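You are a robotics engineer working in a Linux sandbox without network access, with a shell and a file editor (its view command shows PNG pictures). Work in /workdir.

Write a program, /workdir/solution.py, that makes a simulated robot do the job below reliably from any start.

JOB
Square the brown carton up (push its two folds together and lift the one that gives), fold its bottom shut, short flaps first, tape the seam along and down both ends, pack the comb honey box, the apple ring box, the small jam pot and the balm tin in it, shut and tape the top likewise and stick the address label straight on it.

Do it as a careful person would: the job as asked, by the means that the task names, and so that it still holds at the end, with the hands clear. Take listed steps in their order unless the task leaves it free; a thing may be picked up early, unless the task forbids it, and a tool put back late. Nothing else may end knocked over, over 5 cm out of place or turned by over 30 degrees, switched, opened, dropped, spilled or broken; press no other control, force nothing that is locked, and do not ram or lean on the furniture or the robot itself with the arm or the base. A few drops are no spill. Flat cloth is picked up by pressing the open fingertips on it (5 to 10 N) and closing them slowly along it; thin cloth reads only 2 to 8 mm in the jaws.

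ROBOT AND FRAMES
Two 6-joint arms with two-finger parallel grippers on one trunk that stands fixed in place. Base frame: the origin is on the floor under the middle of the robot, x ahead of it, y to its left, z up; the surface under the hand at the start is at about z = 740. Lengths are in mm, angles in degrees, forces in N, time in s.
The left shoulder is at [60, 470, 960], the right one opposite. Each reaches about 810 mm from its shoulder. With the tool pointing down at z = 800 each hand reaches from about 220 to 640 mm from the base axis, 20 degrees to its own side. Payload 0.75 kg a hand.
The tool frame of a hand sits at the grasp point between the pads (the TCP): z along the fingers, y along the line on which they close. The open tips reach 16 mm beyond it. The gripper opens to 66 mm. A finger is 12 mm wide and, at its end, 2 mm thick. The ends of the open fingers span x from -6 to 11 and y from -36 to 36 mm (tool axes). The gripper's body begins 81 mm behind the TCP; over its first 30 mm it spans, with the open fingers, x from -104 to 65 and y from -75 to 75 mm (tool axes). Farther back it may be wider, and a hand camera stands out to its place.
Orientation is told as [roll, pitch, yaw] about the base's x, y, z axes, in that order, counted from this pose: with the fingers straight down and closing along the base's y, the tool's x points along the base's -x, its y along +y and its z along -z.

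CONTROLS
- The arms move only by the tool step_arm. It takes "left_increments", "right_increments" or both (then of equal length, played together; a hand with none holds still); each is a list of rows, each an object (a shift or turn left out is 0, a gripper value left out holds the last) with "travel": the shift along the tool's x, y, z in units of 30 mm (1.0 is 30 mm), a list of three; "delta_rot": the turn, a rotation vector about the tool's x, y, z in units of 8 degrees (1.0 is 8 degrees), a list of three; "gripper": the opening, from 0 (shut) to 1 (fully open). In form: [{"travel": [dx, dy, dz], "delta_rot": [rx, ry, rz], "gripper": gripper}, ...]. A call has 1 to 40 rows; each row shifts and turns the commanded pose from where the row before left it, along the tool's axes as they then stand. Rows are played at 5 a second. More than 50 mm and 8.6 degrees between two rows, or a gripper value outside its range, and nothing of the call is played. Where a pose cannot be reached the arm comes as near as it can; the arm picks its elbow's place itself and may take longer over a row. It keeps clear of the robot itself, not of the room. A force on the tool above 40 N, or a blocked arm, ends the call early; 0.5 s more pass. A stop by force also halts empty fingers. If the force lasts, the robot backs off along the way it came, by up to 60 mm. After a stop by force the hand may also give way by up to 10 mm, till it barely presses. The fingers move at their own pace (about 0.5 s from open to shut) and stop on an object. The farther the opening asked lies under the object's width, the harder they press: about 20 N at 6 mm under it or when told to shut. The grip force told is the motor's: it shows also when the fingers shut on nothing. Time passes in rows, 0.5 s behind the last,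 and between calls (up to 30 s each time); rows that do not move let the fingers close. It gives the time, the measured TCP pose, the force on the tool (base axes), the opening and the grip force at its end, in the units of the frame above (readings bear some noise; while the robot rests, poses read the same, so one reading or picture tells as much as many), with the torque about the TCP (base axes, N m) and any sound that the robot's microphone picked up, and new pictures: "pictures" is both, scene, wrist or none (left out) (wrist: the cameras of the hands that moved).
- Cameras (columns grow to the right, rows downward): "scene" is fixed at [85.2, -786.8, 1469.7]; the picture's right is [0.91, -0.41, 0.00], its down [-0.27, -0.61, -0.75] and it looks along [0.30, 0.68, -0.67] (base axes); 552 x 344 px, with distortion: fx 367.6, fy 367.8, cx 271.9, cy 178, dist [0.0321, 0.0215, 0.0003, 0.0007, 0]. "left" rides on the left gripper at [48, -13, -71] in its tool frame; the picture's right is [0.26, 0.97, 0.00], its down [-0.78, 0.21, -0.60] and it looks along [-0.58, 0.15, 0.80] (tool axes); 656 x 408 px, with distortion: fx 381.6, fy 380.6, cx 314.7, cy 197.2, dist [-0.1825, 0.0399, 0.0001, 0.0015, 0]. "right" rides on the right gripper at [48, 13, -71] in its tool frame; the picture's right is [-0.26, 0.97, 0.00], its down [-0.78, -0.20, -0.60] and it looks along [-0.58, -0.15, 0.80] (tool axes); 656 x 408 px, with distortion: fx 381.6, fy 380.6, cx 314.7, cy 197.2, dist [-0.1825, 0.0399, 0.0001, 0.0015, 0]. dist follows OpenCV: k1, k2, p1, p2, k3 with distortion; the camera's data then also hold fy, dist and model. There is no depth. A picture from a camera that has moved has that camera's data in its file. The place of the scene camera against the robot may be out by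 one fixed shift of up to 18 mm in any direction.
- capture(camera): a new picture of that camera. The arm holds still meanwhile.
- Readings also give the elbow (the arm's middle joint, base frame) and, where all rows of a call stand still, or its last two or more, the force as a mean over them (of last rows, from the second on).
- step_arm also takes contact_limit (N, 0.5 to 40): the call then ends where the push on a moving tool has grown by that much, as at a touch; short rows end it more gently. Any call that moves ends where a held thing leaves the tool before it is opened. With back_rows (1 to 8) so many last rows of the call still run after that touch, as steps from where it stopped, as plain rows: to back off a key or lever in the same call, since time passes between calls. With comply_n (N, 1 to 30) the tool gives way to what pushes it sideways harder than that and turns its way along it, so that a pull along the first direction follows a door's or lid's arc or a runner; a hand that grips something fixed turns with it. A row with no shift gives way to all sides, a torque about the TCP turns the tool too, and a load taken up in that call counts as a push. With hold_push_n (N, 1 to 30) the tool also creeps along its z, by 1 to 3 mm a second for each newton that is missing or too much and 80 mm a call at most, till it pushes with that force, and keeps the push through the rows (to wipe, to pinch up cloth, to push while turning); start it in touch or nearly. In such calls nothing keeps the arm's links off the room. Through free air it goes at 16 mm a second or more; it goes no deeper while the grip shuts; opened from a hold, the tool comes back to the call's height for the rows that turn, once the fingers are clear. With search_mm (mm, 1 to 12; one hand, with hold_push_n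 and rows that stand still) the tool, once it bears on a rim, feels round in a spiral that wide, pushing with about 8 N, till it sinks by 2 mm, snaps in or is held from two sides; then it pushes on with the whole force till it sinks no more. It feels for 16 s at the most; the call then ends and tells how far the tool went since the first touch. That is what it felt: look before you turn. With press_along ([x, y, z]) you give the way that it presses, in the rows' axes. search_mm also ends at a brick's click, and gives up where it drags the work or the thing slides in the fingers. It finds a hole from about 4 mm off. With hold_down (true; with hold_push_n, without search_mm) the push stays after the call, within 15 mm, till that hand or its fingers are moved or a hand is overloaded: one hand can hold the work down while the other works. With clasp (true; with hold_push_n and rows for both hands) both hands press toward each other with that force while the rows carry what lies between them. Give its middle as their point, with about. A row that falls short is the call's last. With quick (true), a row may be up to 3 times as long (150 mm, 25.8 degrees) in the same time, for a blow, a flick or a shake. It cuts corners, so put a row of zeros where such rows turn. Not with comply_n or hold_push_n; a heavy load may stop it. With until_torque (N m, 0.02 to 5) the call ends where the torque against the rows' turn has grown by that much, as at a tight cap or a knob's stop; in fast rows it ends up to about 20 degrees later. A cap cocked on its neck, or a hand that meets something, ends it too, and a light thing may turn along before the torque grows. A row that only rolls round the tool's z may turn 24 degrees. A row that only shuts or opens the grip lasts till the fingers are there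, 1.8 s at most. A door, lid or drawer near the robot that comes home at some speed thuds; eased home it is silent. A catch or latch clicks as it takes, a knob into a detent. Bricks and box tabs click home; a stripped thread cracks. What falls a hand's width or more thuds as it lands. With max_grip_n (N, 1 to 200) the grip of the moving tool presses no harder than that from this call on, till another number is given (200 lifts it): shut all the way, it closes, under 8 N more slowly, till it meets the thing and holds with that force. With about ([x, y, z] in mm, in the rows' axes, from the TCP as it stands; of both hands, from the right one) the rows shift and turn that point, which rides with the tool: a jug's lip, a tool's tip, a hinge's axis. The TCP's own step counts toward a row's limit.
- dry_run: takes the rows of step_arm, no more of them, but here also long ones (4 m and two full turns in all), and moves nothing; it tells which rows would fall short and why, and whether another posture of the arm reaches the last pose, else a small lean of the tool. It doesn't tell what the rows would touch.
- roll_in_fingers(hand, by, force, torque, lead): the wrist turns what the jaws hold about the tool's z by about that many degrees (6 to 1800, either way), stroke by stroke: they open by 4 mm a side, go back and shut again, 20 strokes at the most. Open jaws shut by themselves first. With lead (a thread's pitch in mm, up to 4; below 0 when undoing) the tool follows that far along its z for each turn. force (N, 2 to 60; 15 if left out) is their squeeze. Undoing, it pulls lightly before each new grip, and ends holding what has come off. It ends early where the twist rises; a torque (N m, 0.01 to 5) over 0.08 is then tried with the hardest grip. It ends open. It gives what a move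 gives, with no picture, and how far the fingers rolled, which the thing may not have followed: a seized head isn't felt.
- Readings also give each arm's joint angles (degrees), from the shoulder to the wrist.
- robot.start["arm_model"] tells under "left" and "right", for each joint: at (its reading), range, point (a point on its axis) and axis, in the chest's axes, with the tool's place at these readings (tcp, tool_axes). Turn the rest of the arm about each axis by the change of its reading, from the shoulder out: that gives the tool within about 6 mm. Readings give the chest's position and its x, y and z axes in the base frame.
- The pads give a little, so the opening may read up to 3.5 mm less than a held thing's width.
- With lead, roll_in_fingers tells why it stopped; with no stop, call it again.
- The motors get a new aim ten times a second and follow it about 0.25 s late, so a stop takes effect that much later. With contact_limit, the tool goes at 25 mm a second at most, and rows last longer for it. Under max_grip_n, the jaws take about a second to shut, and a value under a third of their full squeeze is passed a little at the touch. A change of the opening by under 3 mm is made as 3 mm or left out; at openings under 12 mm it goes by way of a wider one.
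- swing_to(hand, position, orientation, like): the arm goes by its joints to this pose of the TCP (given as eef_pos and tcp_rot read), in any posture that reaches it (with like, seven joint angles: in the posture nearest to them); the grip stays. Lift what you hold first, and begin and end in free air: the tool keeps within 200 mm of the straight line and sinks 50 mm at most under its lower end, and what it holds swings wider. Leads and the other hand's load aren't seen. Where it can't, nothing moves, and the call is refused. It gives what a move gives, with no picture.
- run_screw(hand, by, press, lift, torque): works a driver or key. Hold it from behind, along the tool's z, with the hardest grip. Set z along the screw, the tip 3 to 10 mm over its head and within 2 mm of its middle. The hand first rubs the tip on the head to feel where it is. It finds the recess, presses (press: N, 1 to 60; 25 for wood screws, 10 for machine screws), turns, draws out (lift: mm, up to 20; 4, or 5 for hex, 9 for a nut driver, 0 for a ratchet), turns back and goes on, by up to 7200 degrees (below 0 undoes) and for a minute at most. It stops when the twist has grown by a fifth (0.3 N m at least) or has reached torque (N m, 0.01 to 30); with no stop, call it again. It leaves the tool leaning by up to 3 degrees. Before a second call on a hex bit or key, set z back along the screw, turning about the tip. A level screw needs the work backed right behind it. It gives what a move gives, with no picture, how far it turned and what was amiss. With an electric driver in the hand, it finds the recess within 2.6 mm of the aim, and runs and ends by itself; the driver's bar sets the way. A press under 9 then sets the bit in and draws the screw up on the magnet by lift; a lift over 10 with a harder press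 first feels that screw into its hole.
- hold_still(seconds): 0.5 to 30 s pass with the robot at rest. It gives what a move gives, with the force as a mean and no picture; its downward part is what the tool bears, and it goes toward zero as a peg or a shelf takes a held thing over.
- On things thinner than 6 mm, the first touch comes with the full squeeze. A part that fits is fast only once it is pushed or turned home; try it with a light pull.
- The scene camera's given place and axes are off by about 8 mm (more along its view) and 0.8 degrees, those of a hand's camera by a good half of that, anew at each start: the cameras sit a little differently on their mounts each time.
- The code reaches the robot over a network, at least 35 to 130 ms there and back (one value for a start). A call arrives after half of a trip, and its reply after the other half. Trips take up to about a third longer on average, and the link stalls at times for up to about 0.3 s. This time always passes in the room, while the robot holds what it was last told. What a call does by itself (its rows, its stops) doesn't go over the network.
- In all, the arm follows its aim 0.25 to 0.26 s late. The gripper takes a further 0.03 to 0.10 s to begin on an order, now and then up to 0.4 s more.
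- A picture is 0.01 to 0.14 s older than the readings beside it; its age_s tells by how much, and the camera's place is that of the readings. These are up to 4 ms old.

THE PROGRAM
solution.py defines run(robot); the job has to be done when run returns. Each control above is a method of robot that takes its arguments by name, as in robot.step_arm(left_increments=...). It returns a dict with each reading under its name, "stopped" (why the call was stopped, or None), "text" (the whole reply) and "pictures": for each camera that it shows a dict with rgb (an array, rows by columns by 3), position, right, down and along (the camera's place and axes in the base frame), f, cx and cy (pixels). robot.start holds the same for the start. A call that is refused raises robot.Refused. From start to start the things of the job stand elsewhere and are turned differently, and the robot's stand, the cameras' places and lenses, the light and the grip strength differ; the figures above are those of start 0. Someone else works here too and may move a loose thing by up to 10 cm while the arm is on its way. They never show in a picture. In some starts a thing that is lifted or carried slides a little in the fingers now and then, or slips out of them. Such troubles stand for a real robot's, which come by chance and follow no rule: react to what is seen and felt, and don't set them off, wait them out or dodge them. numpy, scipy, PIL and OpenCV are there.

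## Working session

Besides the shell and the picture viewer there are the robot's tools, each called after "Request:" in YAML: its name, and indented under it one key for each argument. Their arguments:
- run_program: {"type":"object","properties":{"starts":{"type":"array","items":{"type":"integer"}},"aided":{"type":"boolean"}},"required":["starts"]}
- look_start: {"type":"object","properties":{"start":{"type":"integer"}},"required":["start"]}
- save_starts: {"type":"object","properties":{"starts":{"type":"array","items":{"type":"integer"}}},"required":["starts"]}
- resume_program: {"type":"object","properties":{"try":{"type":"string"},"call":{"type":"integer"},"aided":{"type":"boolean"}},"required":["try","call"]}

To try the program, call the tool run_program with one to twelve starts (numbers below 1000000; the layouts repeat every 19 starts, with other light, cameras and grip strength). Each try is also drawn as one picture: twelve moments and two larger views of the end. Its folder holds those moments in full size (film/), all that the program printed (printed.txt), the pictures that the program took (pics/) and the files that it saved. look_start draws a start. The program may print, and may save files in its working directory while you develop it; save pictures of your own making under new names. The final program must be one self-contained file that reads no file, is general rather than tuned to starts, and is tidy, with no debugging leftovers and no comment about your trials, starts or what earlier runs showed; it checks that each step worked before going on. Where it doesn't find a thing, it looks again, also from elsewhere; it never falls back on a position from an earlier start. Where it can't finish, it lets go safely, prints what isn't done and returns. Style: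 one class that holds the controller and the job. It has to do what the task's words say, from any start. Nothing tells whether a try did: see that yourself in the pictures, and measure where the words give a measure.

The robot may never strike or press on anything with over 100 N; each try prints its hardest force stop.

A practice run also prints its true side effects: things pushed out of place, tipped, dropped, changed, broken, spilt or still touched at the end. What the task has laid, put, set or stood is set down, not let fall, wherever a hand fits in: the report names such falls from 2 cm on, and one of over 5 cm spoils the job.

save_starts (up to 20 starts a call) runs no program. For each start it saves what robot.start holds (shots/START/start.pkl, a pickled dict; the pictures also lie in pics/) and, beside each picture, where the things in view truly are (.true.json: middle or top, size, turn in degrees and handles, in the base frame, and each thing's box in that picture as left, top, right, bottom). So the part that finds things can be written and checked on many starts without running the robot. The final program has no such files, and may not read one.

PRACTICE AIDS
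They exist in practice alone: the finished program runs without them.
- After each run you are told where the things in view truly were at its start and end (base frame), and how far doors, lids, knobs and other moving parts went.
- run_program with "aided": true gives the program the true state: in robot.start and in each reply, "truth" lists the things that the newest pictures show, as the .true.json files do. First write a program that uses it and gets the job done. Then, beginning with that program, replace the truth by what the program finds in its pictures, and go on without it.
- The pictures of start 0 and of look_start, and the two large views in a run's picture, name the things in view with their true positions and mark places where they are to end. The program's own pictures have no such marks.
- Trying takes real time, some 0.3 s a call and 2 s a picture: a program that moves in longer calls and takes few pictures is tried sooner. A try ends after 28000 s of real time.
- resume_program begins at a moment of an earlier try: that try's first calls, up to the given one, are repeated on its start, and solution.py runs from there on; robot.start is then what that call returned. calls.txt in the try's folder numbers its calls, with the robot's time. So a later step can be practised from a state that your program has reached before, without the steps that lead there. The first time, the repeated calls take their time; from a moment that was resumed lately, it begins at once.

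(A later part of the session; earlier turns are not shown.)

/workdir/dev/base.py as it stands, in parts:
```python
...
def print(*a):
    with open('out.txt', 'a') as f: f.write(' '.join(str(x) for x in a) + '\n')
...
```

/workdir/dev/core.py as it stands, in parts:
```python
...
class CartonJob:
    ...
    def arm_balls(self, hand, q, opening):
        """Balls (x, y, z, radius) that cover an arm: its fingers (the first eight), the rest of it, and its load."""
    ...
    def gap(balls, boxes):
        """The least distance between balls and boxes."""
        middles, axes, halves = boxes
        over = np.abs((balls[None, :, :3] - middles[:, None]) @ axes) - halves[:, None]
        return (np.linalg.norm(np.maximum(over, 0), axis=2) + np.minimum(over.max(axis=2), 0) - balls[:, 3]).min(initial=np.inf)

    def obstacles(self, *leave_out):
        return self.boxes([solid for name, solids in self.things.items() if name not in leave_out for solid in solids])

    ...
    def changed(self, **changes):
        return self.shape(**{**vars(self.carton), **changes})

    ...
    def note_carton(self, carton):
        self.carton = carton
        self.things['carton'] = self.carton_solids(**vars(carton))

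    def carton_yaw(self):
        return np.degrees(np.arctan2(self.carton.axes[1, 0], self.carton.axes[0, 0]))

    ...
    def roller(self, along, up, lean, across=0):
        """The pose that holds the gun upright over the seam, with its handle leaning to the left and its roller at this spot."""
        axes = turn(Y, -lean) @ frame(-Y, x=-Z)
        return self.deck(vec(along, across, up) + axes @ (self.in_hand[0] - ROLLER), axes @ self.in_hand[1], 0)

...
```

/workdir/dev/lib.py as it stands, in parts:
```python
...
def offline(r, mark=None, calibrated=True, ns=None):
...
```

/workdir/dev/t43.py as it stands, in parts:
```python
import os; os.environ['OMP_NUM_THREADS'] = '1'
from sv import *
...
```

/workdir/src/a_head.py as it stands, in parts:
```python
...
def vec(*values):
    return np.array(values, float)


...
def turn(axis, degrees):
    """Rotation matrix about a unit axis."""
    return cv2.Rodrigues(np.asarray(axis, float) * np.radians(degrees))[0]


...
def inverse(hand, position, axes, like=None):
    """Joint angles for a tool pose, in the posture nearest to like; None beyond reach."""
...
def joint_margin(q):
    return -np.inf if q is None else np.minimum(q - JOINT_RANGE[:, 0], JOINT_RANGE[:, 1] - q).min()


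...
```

View /workdir/runs/072_start119/film.png

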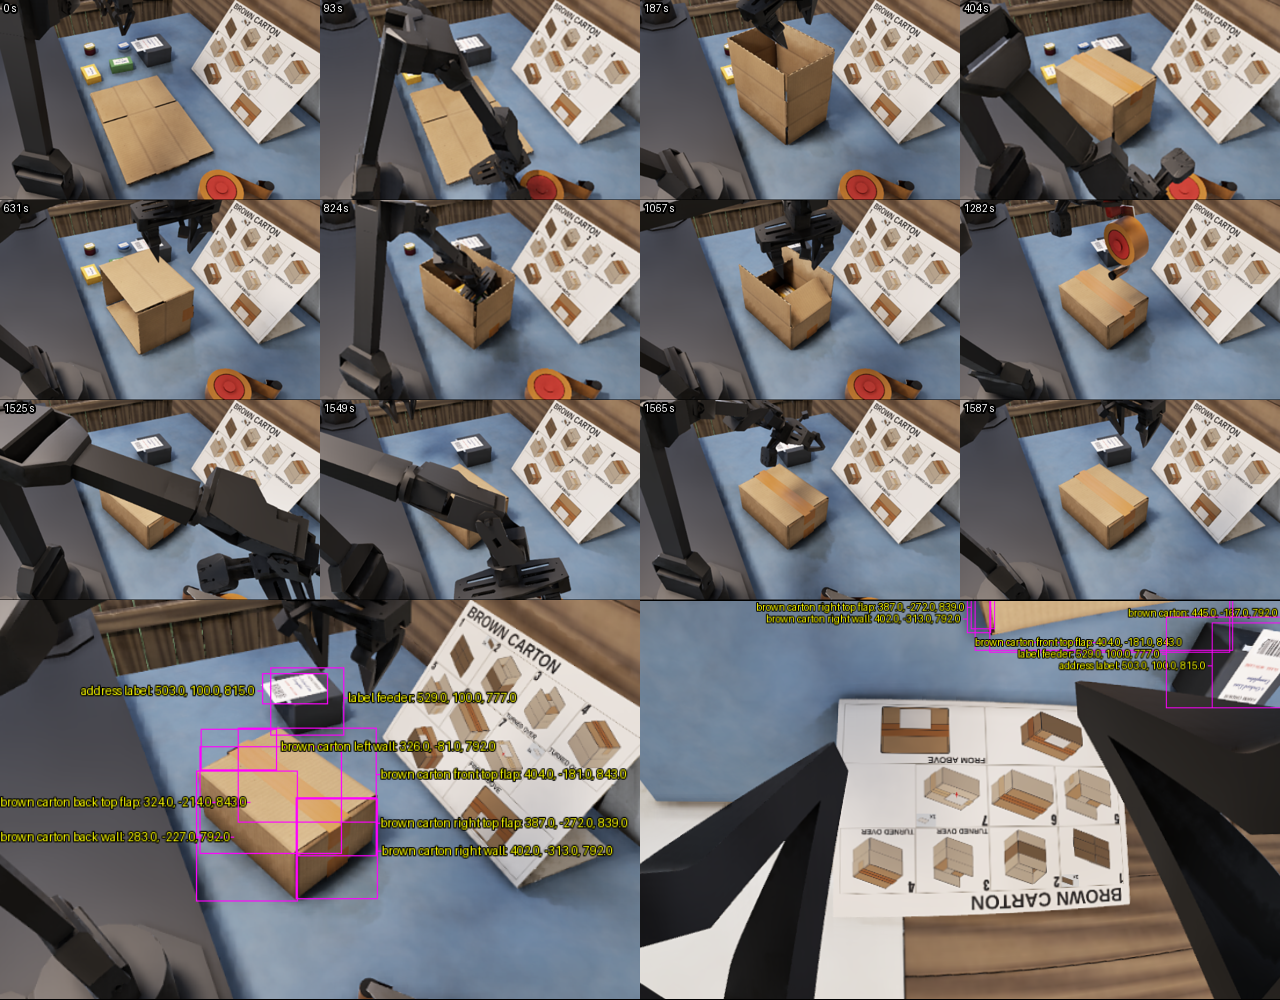

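View /workdir/runs/072_start120/film.png

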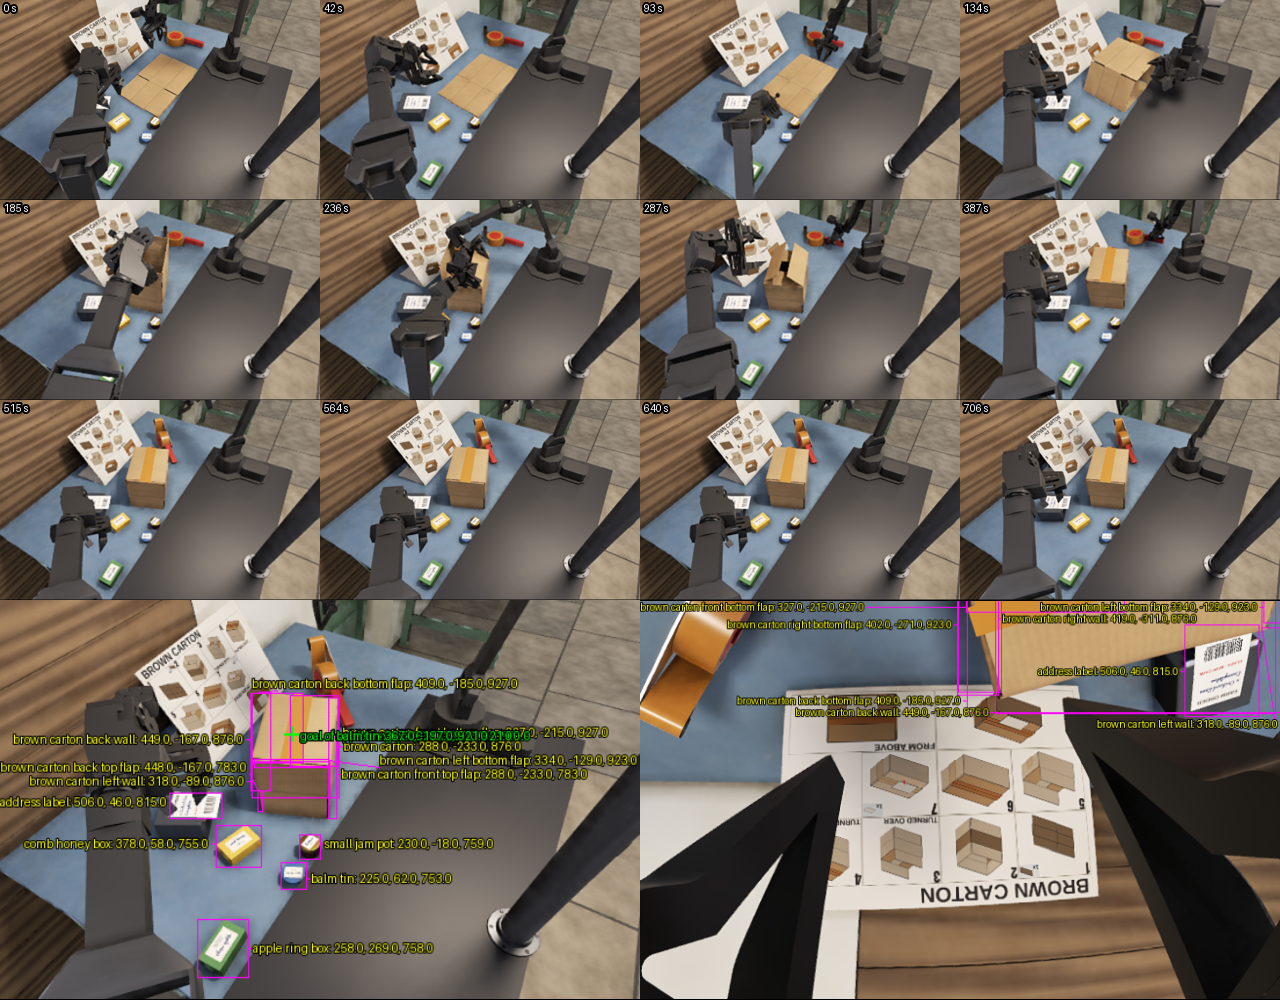

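View /workdir/runs/072_start132/film.png

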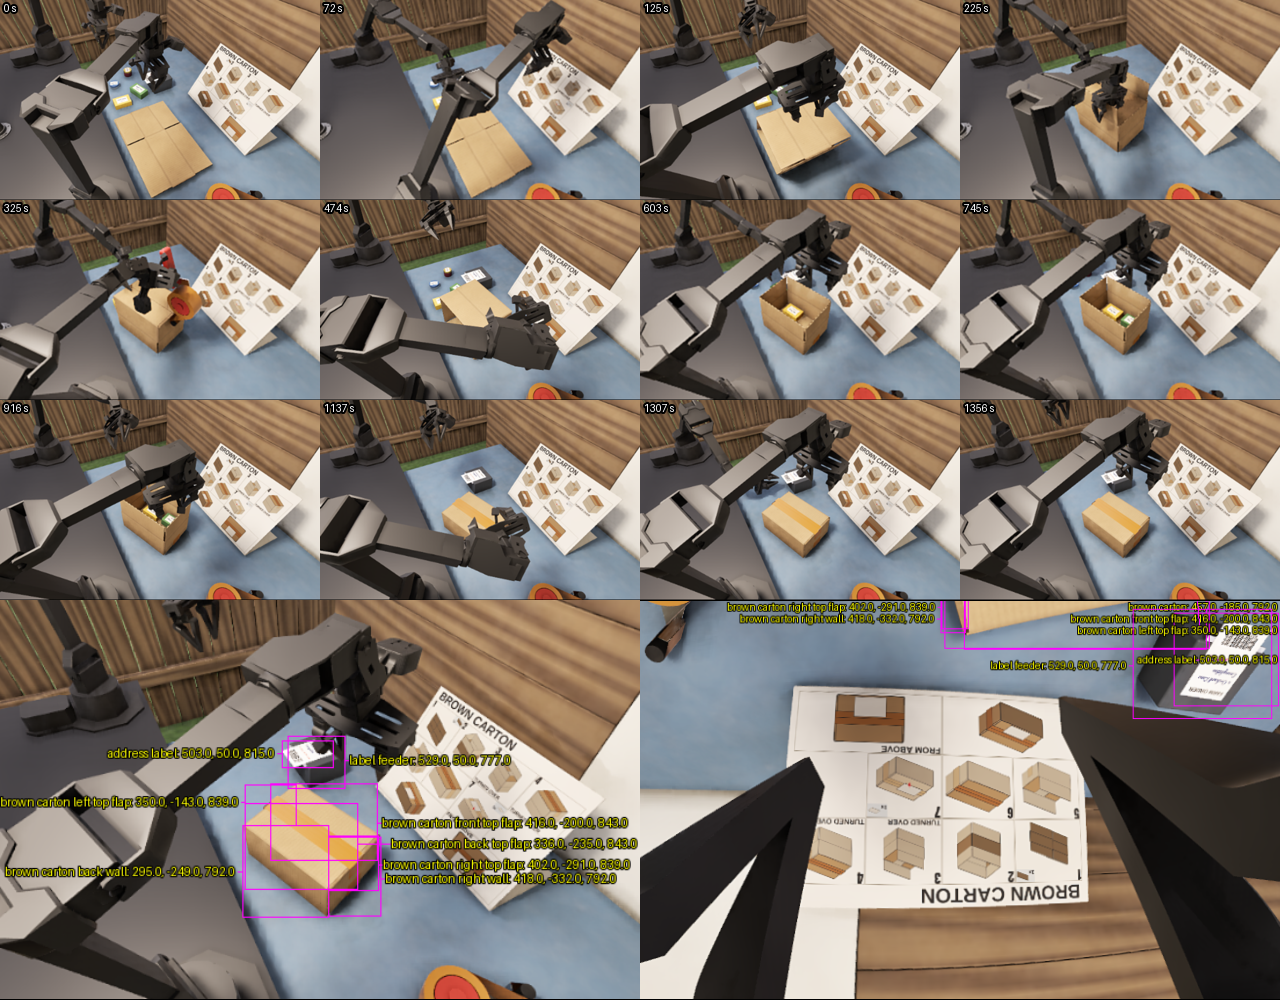

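View /workdir/runs/072_start114/film.png

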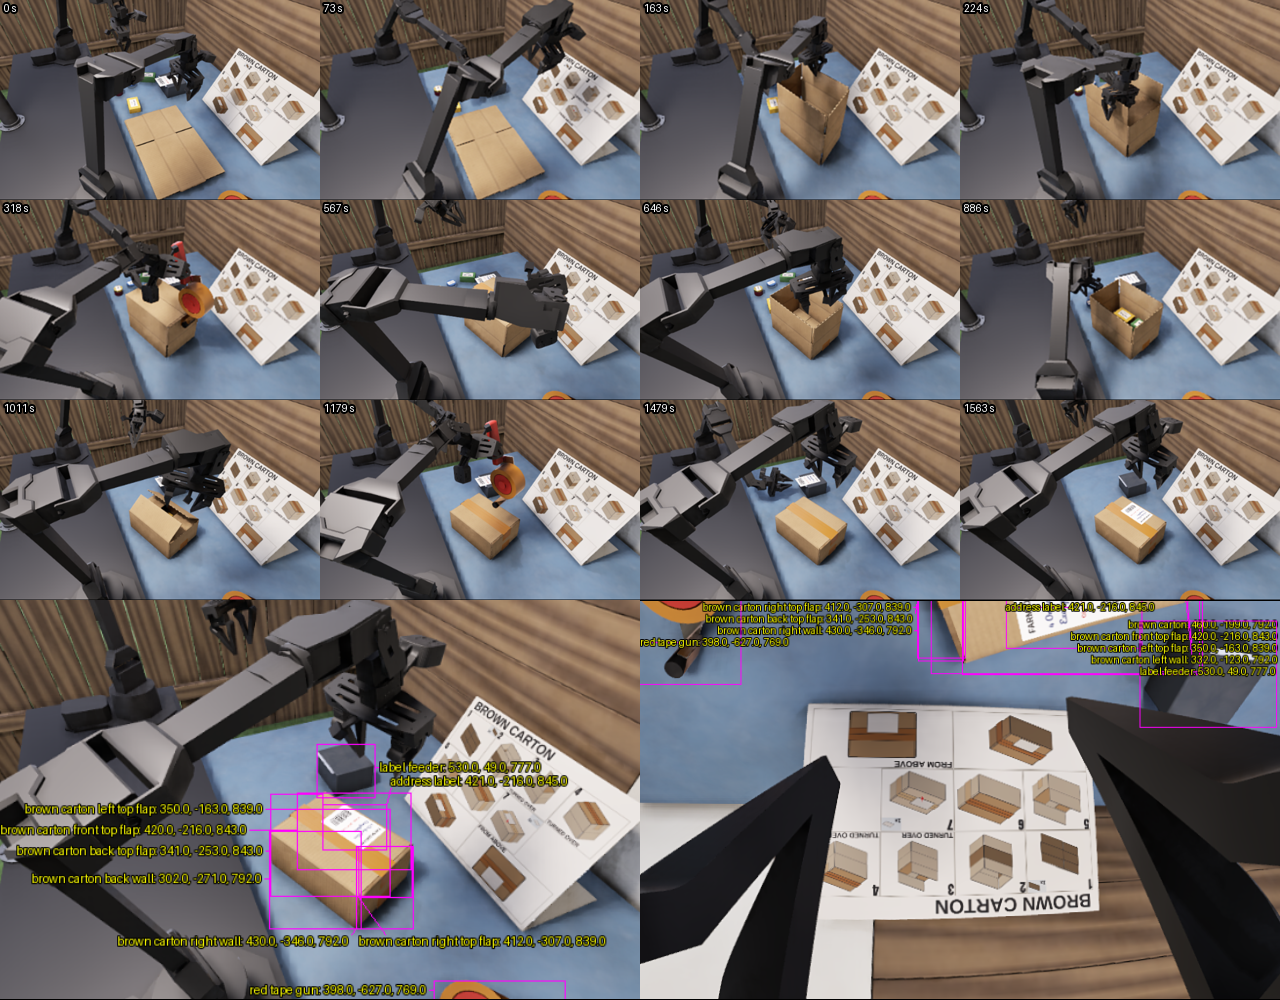

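```bash
cd /workdir/runs; f() { awk -v a=$2 -v b=$3 '$2>=a && $2<=b {printf "%s:%d%s ", $1, $2, ($4=="step_arm"?"":substr($4,1,2))} END {print ""}' 072_start$1/calls.txt; }; echo 120; f 120 270 706; echo 132; f 132 1100 1400; echo 119; f 119 1100 1600; for k in 109 112 114 115 119 120 121 122 123 124 127 132; do echo $k swing: $(awk '$4=="swing_to" && $1>2 {printf "%d@%d ", $1, $2}' 072_start$k/calls.txt); done; awk '{print $4, $5, $6}' 072_*/calls.txt | sort | uniq -c; cat 072_start132/printed.txt
```

```text
120
91:270 92:270ca 93:275 94:279 95:280 96:283 97:285 98:286 99:288 100:291 101:300 102:300 103:303 104:303ca 105:307 106:308 107:311 108:313 109:315 110:316 111:320 112:322 113:329 114:330 115:334 116:336 117:345 118:346 119:347sw 120:347sw 121:353 122:355 123:358 124:361 125:367 126:369 127:372 128:376 129:384 130:386 131:387 132:388 133:389 134:391 135:393 136:394 137:397 138:401 139:407 140:407ca 141:411 142:415 143:420 144:425 145:426 146:429 147:431 148:433 149:435 150:439 151:439sw 152:440sw 153:446 154:448 155:453 156:459 157:464 158:469 159:469ca 160:476 161:480 162:485 163:488 164:488ca 165:493 166:494 167:497 168:500 169:506 170:511 171:515 172:515ca 173:521 174:522 175:525 176:530 177:535 178:540 179:543 180:544ca 181:549 182:555 183:560 184:563 185:563ca 186:569 187:570 188:573 189:576 190:582 191:587 192:590 193:590ca 194:597 195:597 196:600 197:606 198:611 199:616 200:619 201:619ca 202:625 203:631 204:636 205:639 206:639ca 207:645 208:646 209:649 210:653 211:659 212:664 213:667 214:667ca 215:673 216:674 217:677 218:683 219:687 220:692 221:696 222:696ca 223:699 224:701 225:702 
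132
414:1100 415:1103 416:1108 417:1116 418:1118 419:1119 420:1120 421:1122 422:1124 423:1126 424:1128 425:1132 426:1137 427:1137ca 428:1141 429:1144 430:1150 431:1155 432:1156 433:1158 434:1160 435:1161 436:1163 437:1165 438:1167 439:1175 440:1178 441:1178ca 442:1182 443:1184 444:1186 445:1188 446:1190 447:1191 448:1196 449:1198 450:1204 451:1206 452:1208 453:1211 454:1220 455:1222 456:1225 457:1227 458:1230 459:1233 460:1239 461:1242 462:1245 463:1249 464:1256 465:1258 466:1259 467:1261 468:1263 469:1265 470:1267 471:1271 472:1276 473:1276ca 474:1280 475:1284 476:1290 477:1295 478:1304 479:1306 480:1306 481:1308 482:1312 483:1314 484:1317 485:1318 486:1320 487:1324 488:1326 489:1329 490:1330 491:1331 492:1335 493:1337 494:1341 495:1341 496:1343 497:1347 498:1349 499:1354 500:1355 
119
403:1102 404:1103 405:1106 406:1110 407:1114 408:1114ca 409:1118 410:1122 411:1123 412:1126 413:1127 414:1129 415:1131 416:1134 417:1142 418:1144 419:1144ca 420:1148 421:1149 422:1152 423:1154 424:1156 425:1157 426:1161 427:1163 428:1170 429:1171 430:1174 431:1177 432:1185 433:1186 434:1189 435:1191 436:1194 437:1200 438:1202 439:1205 440:1210 441:1217 442:1219 443:1220 444:1221 445:1223 446:1225 447:1227 448:1229 449:1233 450:1238 451:1238ca 452:1242 453:1246 454:1252 455:1256 456:1257 457:1260 458:1261 459:1262 460:1264 461:1266 462:1267 463:1270 464:1278 465:1281 466:1281ca 467:1286 468:1287 469:1290 470:1292 471:1294 472:1295 473:1296 474:1300 475:1302 476:1309 477:1310 478:1313 479:1316 480:1325 481:1327 482:1330 483:1333 484:1338 485:1341 486:1344 487:1348 488:1355 489:1357 490:1358 491:1360 492:1362 493:1363 494:1365 495:1367 496:1371 497:1377 498:1377ca 499:1380 500:1384 501:1390 502:1395 503:1396 504:1399 505:1400 506:1401 507:1402 508:1404 509:1406 510:1408 511:1417 512:1420 513:1420ca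 514:1424 515:1426 516:1429 517:1430 518:1432 519:1433 520:1435 521:1436 522:1440 523:1442 524:1449 525:1450 526:1453 527:1456 528:1464 529:1467 530:1470 531:1472 532:1475 533:1478 534:1484 535:1487 536:1490 537:1494 538:1501 539:1502sw 540:1503sw 541:1504 542:1506 543:1511 544:1515 545:1521 546:1524 547:1525ca 548:1530 549:1530ca 550:1539 551:1539ca 552:1543 553:1544ca 554:1548 555:1548ca 556:1553 557:1553ca 558:1558 559:1558ca 560:1564 561:1564ca 562:1569 563:1569ca 564:1574 565:1574ca 566:1577 567:1581 568:1583 569:1587 
109 swing: 104@314 105@315
112 swing:
114 swing: 117@344 118@345 352@967 353@968
115 swing:
119 swing: 117@351 118@352 195@597 352@975 353@976 539@1502 540@1503
120 swing: 119@347 120@347 151@439 152@440
121 swing: 113@317 114@317
122 swing: 87@259 88@260
123 swing:
124 swing:
127 swing: 137@417 138@418
132 swing: 217@611 218@612 231@642 232@643 404@1067 405@1068
    180 capture  
   4306 step_arm  
     53 swing_to  
Stopped: stick label keeps failing. Not done: label carton
```

```bash
cd /workdir/dev; cat > t81.py <<'E'
import os; os.environ['OMP_NUM_THREADS'] = '1'
from lib import *
def terms(s, q, hand='right'):
    b = s.arm_balls(hand, q, 22)
    return dict(jm=joint_margin(q) - 3, q2=q[2] - 22, q4=q[4] - 10, stand=s.gap(b, s.stand) - 38, obs=s.gap(b, s.obstacles('carton')))
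for r in ('070_start74', '070_start52', '070_start42', '070_start73'):
  for mark in ('aim_gun',):
    s, _, D = offline(r, mark, ns=[]); s.rehearsal = None; c0 = s.carton
    for mid, yaw in (((369, -191), -70), ((375, -203), -69), ((368, -179), -68)):
        s.note_carton(s.changed(middle=vec(*mid, c0.middle[2]), axes=turn(Z, yaw - s.carton_yaw()) @ s.carton.axes)); o = ''
        for lean in (47, 50, 54):
            for spot in ((-150, -3), (-113, -20)):
                p, R, _ = s.roller(*spot, lean); q = inverse('right', p, R)
                if q is None: o += f' {lean}:None'; continue
                t = terms(s, q); k = min(t, key=t.get); o += f' {lean}:{k}{t[k]:.0f}'
        print(r[-2:], mid, o, p.round(), q is not None and q.round())
E
python3 t81.py
```

```text
74 (369, -191)  47:q210 47:jm30 50:q21 50:jm27 54:None 54:jm23 [ 282.   42. 1049.] [  86.   44.   49.  -69.   96. -145.]
74 (375, -203)  47:q223 47:jm33 50:q218 50:jm31 54:q211 54:jm27 [ 284.   29. 1049.] [  86.   40.   57.  -69.   94. -142.]
74 (368, -179)  47:q29 47:jm30 50:q2-2 50:jm27 54:None 54:jm22 [ 273.   51. 1049.] [  87.   45.   48.  -69.   95. -146.]
52 (369, -191)  47:q211 47:jm31 50:q22 50:jm28 54:None 54:jm23 [ 286.   42. 1047.] [  85.   44.   49.  -68.   95. -145.]
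52 (375, -203)  47:q223 47:jm35 50:q218 50:jm32 54:q211 54:jm28 [ 288.   28. 1047.] [  85.   39.   57.  -67.   93. -142.]
52 (368, -179)  47:q29 47:jm30 50:q2-1 50:jm27 54:None 54:jm23 [ 277.   51. 1047.] [  86.   44.   48.  -68.   95. -146.]
42 (369, -191)  47:q2-1 47:jm29 50:None 50:jm25 54:None 54:jm21 [ 291.   46. 1049.] [  85.   46.   43.  -67.   97. -148.]
42 (375, -203)  47:q217 47:jm33 50:q211 50:jm30 54:q2-1 54:jm26 [ 293.   33. 1049.] [  85.   41.   53.  -67.   94. -145.]
42 (368, -179)  47:None 47:jm28 50:None 50:jm25 54:None 54:jm20 [ 281.   55. 1049.] [  86.   47.   42.  -67.   96. -149.]
73 (369, -191)  47:q213 47:jm30 50:q25 50:jm27 54:None 54:jm23 [ 293.   46. 1046.] [  85.   44.   50.  -69.   93. -143.]
73 (375, -203)  47:q224 47:jm34 50:q220 50:jm31 54:q213 54:jm28 [ 295.   33. 1046.] [  85.   39.   58.  -69.   91. -140.]
73 (368, -179)  47:q211 47:jm30 50:q22 50:jm27 54:None 54:jm23 [ 284.   56. 1046.] [  86.   44.   49.  -69.   92. -144.]
```

```bash
cd /workdir; ls src dev | head -150; wc -l src/*.py solution.py
```

```text
dev:
ba.pkl
base.py
cam.py
core.py
devkit.py
e1.py
e10.py
e11.py
e12.py
e13.py
e14.py
e15.py
e16.py
e17.py
e18.py
e19.py
e2.py
e20.py
e21.py
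e22.py
e23.py
e24.py
e25.py
e26.py
e27.py
e28.py
e29.py
e3.py
e30.py
e31.py
e32.py
e33.py
e34.py
e35.py
e36.py
e37.py
e38.py
e39.py
e4.py
e40.py
e41.py
e42.py
e43.py
e44.py
e5.py
e6.py
e7.py
e8.py
e9.py
ed.py
edge.py
fake.py
fit1.py
flow.py
lay.py
lg.py
lib.py
lv.py
memmon.sh
mk.py
mock.py
mon.py
mont.py
o.sh
p1.py
p2.py
p3.py
p4.py
p5.py
p6.py
p7.py
pnp.pkl
probe1.py
rect.py
sv.py
t1.py
t10.py
t11.py
t12.py
t13.py
t14.py
t15.py
t16.py
t17.py
t18.py
t19.py
t2.py
t20.py
t21.py
t22.py
t23.py
t24.py
t25.py
t26.py
t27.py
t28.py
t29.py
t3.py
t30.py
t31.py
t32.py
t33.py
t34.py
t35.py
t36.py
t37.py
t38.py
t39.py
t4.py
t40.py
t41.py
t42.py
t43.py
t44.py
t45.py
t46.py
t47.py
t48.py
t49.py
t5.py
t50.py
t51.py
t52.py
t53.py
t54.py
t55.py
t56.py
t57.py
t58.py
t59.py
t6.py
t60.py
t61.py
t62.py
t63.py
t64.py
t65.py
t66.py
t67.py
t68.py
t69.py
t7.py
t70.py
t71.py
t72.py
t73.py
t74.py
t75.py
t76.py
   211 src/a_head.py
   192 src/b_motion.py
    94 src/c_camera.py
   200 src/d_fit.py
   172 src/e_room.py
   222 src/e_survey.py
    93 src/f_open.py
   119 src/g_stand.py
    71 src/h_flaps.py
   236 src/i_tape.py
    67 src/j_turn.py
   178 src/k_pack.py
    63 src/l_label.py
    69 src/m_job.py
     4 src/z_tail.py
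  1991 solution.py
  3982 total
```

```bash
cd /workdir; cat src/i_tape.py
```

```text
    # ---------------------------------------------------------------- taping

    def gun_grasp(self, place, up, opening, axes=GUN_GRIP[1]):
        """The pose that takes the lying gun by its handle; by default so slanted that the gun's weight rests the handle on the hand."""
        return vec(*place[:2], TABLE + 29 + up) + turn(Z, place[2]) @ GUN_GRIP[0], turn(Z, place[2]) @ axes, opening

    def gun_room(self, place):
        """How well a place suits the gun between the seams: clear of the carton's work place, and easy to take it from."""
        own = self.things.pop('tape gun')
        corners = np.column_stack([np.vstack(self.solids('tape gun', place)), np.zeros(24)])
        room = min(self.leeway(right=[self.gun_grasp(place, up, 50) for up in (110, 50, -5)]), self.gap(corners, self.obstacles()) - 10,
                   (-560 - place[1]) / 2, self.on_table(place) - 70)
        self.things['tape gun'] = own
        return room

    def grip_gun(self, axes):
        """True if the right hand has closed on the gun's handle."""
        self.travel('right', *self.gun_grasp(self.places['tape gun'], 90, 50, axes))
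        if not self.still_there('tape gun', 'right'):
            return False
        place = self.places['tape gun']
        self.move(right=self.gun_grasp(place, 50, 50, axes), rest=1)
        self.settle('right')
        self.move(right=self.gun_grasp(place, 0, 50, axes), speed=60)
        self.grip('right', 0)
        if not 17 < self.opening('right') < 28:
            self.release_gun(place, axes)
            return False
        self.gun_home = place if self.gun_home is None else self.gun_home
        return True

    def release_gun(self, place, axes):
        self.move(right=self.gun_grasp(place, 0, 30, axes), speed=10)
        self.grip('right', 50)
        self.move(right=self.gun_grasp(place, 90, 50, axes), speed=80)
        self.note('tape gun', place)

    def slide_gun(self, place):
        """Slide the gun over the table to a place. True once it lies there."""
        if np.abs(self.places['tape gun'] - place).max() > 12 and self.grip_gun(TOOL_DOWN):
            self.move(right=self.gun_grasp(place, 1, 0, TOOL_DOWN), speed=45, spin=10, rest=1)
            self.release_gun(place, TOOL_DOWN)
            self.search('tape gun')
        return np.abs(self.places['tape gun'] - place).max() <= 12

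    def gun_place(self):
        """A near place that suits the gun and, while the carton is flat, is out of the way of the hand that opens it."""
        hand = np.array([(*(self.carton.middle + out * self.carton.axes[:, 0] + up * Z), 30) for out, up in ((235, 30), (285, 70), (335, 85))])

        def rating(place):
            in_the_way = np.clip(12 - self.gap(hand, self.boxes(self.solids('tape gun', place))), 0, 30) / 3 * (self.carton.square < 10)
            room = self.gun_room(place)
            return min(room, 16, 5 * room - 24) - in_the_way - np.linalg.norm(place - self.places['tape gun']) / 50

        return max((vec(*place) for place in itertools.product(range(380, 481, 25), range(-610, -686, -25), (5, 15))), key=rating)

    def lay_gun_ready(self):
        """True once the gun lies where it suits."""
        if self.gun_room(self.places['tape gun']) < 7:
            self.slide_gun(self.gun_place())
        return self.gun_room(self.places['tape gun']) > 3

    def take_gun(self):
        """True if the right hand has lifted the gun."""
        self.search('tape gun')
        if self.gun_room(self.places['tape gun']) < 1:
            self.lay_gun_ready()
        if not self.grip_gun(GUN_GRIP[1]):
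            return False
        self.things.pop('tape gun')
        self.in_hand = GUN_GRIP
        self.load['right'] = [(*(vec(*ball[:3]) - GUN_GRIP[0]) @ GUN_GRIP[1], ball[3]) for ball in GUN_BALLS]
        self.move(right=self.gun_grasp(self.places['tape gun'], 110, 0), speed=80)
        return self.keeps('right', 'tape gun')

    def roller(self, along, up, lean, across=0):
        """The pose that holds the gun upright over the seam, with its handle leaning to the left and its roller at this spot."""
        axes = turn(Y, -lean) @ frame(-Y, x=-Z)
        return self.deck(vec(along, across, up) + axes @ (self.in_hand[0] - ROLLER), axes @ self.in_hand[1], 0)

    def tape_on_anything(self, shot):
        warm = self.tones(shot).warm
        return warm > .37, warm < .33, 200 * warm

    def fit_gun(self, shots):
        """How the hand holds the gun, going by the outline of its tape; None if that isn't seen."""
        position, axes = self.pose('right')

        def grip(numbers):
            return self.in_hand[0] + numbers[:3], turn(numbers[3:], 1) @ self.in_hand[1]

        def build(numbers):
            return [position + (solid - grip(numbers)[0]) @ grip(numbers)[1] @ axes.T for solid in GUN_TAPE]

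        numbers, agree, in_view = self.fit(shots, build, np.zeros(6), (5, 3, 5, 1.5, 3, 1.5), self.tape_on_anything, (36, 24, 14, 8, 5, 3), 5.)
        return grip(numbers) if agree > max(20, .3 * in_view) else None

    def aim_gun(self):
        """Hold the gun over the seam, and see both how the carton stands and how the gun hangs. True if that has worked."""
        if not self.in_hand and not self.take_gun():
            return False
        self.travel('right', *self.roller(60, 100, 15), rest=2)
        if not self.keeps('right', 'tape gun'):
            return False
        shots = []
        for elevation in (34, 20, 50):
            shots += self.view('left', self.deck(vec(40, 0, 80), Z)[0], self.carton_yaw() + 180, elevation, 380) + self.look('scene')
            grip = self.recognise(shots, .45, [self.with_flaps(*flaps) for flaps in (SPRUNG, SHUT)]) and self.fit_gun(shots)
            if grip:
                self.in_hand = grip
                return True
        self.put_gun_down()
        self.locate(*HANDS)
        return False

    def put_gun_down(self):
        place = self.places['tape gun']
        self.park('left')
        self.travel('right', *self.gun_grasp(place, 90, 0))
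        if self.keeps('right', 'tape gun'):
            self.move(right=self.gun_grasp(place, 25, 0), rest=1)
            self.settle('right')
            self.move(right=self.gun_grasp(place, -5, 0), speed=30)
            self.in_hand, self.load['right'] = None, []
            self.release_gun(place, GUN_GRIP[1])

    def hold_seam(self, skew):
        """Press both long flaps shut with the left hand, a finger on each."""
        def at(press):
            return self.deck(*tip(vec(-80, 0, 2 - press), pointing(skew, 30), 50, (8, 0, 17)))

        self.travel('left', *at(-80))
        self.move(at(-55))
        self.move(at(32), speed=45)
        self.note_carton(self.with_flaps(*SHUT))

    def roll(self, *spots, **options):
        """Take the roller through spots. Gives what is heard: a rip for each stretch of tape that runs off, a snap where it parts."""
        self.sounds = []
        self.move(right=[self.roller(*spot) for spot in spots], **options)
        return self.sounds

    def start_tape(self, lean):
        """Roll the tape up the right wall and along the seam as far as the left hand. True if it is heard to run off.

        A weak grip lets the gun give way, so the roller is pressed deeper till the tape takes.
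        """
        self.travel('right', *self.roller(165, 45, lean + 12))
        self.roll((152, -31, lean), rest=1)
        self.settle('right')
        for give in (0, 8, 16):
            if 'rip' in self.roll((110 - give, -31, lean), (112 - give, -6, lean), (110 - give, -33, lean), speed=30):
                break
        self.roll((113 - give, -6, lean), speed=30)
        heard = self.roll((140, -2, lean + 1), (138, 18, lean + 4), (124, 26, lean + 5), (110, 22, lean + 5),
                          (110, 2, lean + 3, PRESS_SWAY), (0, 2, 15, PRESS_SWAY), speed=40)
        self.shift('left', 60 * Z)
        if self.rehearsal or len(heard) > 1 and 'snap' not in heard:
            return True
        self.roll((10, 60, 15), (60, 150, 15), speed=60)
        self.shift('left', 60 * Z)
        self.note_carton(self.with_flaps(*SPRUNG))
        return False

    def holds(self):
        """The roomiest poses in which the left hand can press on the far long flap while the gun goes by.

        The jaws stay about level, since a fingertip that lies on its side digs into the card.
        """
        poses = [self.deck(*tip(vec(along, 68, 2), pointing(heading, pitch, flip + roll), 0, (3 + 5 * cos(flip), 0, 17))) for along in (-70, -45, -20, 5)
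                 for heading in range(-70, 1, 10) for pitch in (20, 28, 36, 45) for flip in (0, 180) for roll in (0, -25, 25)]
        guns = [self.roller(*spot) for spot in ((-60, 2, 18), (-112, 4, 28), (-142, 18, 45), (-148, -34, 54))]
        return sorted(poses, key=lambda pose: -self.leeway([(pose[0] + up * Z, *pose[1:]) for up in (35, -24)], guns, ['carton']))[:10]

    def end_tape(self, hold, lean):
        """With the left hand pressing the carton down, roll on and down the left wall; then tilt the blade to the wall.

        Where the grip gives way the roller hangs low and presses hard enough only on its way down, so it starts from higher up.
        """
        self.travel('left', hold[0] + 35 * Z, *hold[1:])
        self.shift('left', -66 * Z, speed=40)
        self.roll((-60, 2, 18, PRESS_SWAY), (-126, 4, 29, PRESS_SWAY), (-132, 22, 36), (-144, 18, 45), (-150, -3, lean), speed=40)
        top = 6 if 'rip' in self.roll((-128, -3, lean), (-113, 6, lean), speed=30) else 17
        self.roll((-113, top, lean), (-113, top - 37, lean), speed=30)
        for tilt in (45, 40, 35):
            if self.roll((-113, top - 22, tilt), (-113, top - 40, tilt), speed=30, spin=15)[-1:] == ['snap']:
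                break
        self.roll((-148, -28, 45), (-148, -5, 42), (-142, 30, 32), (-110, 110, 15), speed=60)
        self.roll((80, 130, 15))
        self.shift('left', 80 * Z - 25 * hold[1][:, 2], speed=50)

    def tape_signs(self, shots):
        """How much more orange, or in glare more pink, than the card beside it each stretch of the tape looks at best; nan if unseen."""
        stretches = [(vec(along, 0, 2), Z) for along in range(-110, 111, 20)]
        stretches += [(vec(124 * side, 0, up), side * X) for side in (-1, 1) for up in (-10, -27)]
        signs = np.full(len(stretches), np.nan)
        for shot, (index, (spot, normal)) in itertools.product(shots, enumerate(stretches)):
            points = np.array([[self.deck(spot + side * across * Y, normal)[0] for across in (7, 10, 13, 36, 39, 42)] for side in (-1, 1)])
            pixels = self.project(shot, points)
            if unit(shot.eye - points[0, 0]) @ self.deck(spot, normal)[1] > .4 and self.sample(shot.seen, pixels).min() > .99:
                tone = self.tones(shot, pixels)
                signs[index] = np.fmax(signs[index], max(hue[:, :3].mean() - hue[:, 3:].mean() for hue in (tone.warm, -4 * tone.green)))
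        return signs

    def run_tape(self):
        """True if the gun has laid its tape from end to end."""
        self.insist(self.aim_gun)
        self.perform(self.hold_seam, LEFT_SKEWS)
        if not self.perform(self.start_tape, (12, 16, 8, 4)):
            return False
        self.perform(self.end_tape, self.holds(), (54, 52, 50))
        self.put_gun_down()
        return True

    def bare_stretches(self):
        """Look at the seam and at both end walls. Gives, for each stretch that should be taped, whether it is seen to be bare."""
        shots = self.locate(*HANDS, or_else=[self.with_flaps(*SPRUNG)])
        for hand, side in zip(HANDS, (-1, 1)):
            shots += self.view(hand, self.deck(vec(124 * side, 0, -20), Z)[0], self.carton_yaw() + 90 - 90 * side, 25, 300)
        return (self.tape_signs(shots) < .035) | (self.carton.flaps[0].min() < 75)

    def close_end(self):
        """Shut the upper end of the standing carton and tape it."""
        self.insist(self.fold_flaps)
        bare = True
        for _ in range(3):
            self.insist(self.run_tape)
            bare = bare & self.bare_stretches()
            if not bare.any():
                return
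            if self.carton_yaw() > WORK_YAW + 6:
                self.turn_carton_to(WORK_YAW)
        if bare[:-4].any():
            raise RuntimeError('the tape does not stick')
        print('The tape may not reach down both ends.')
```

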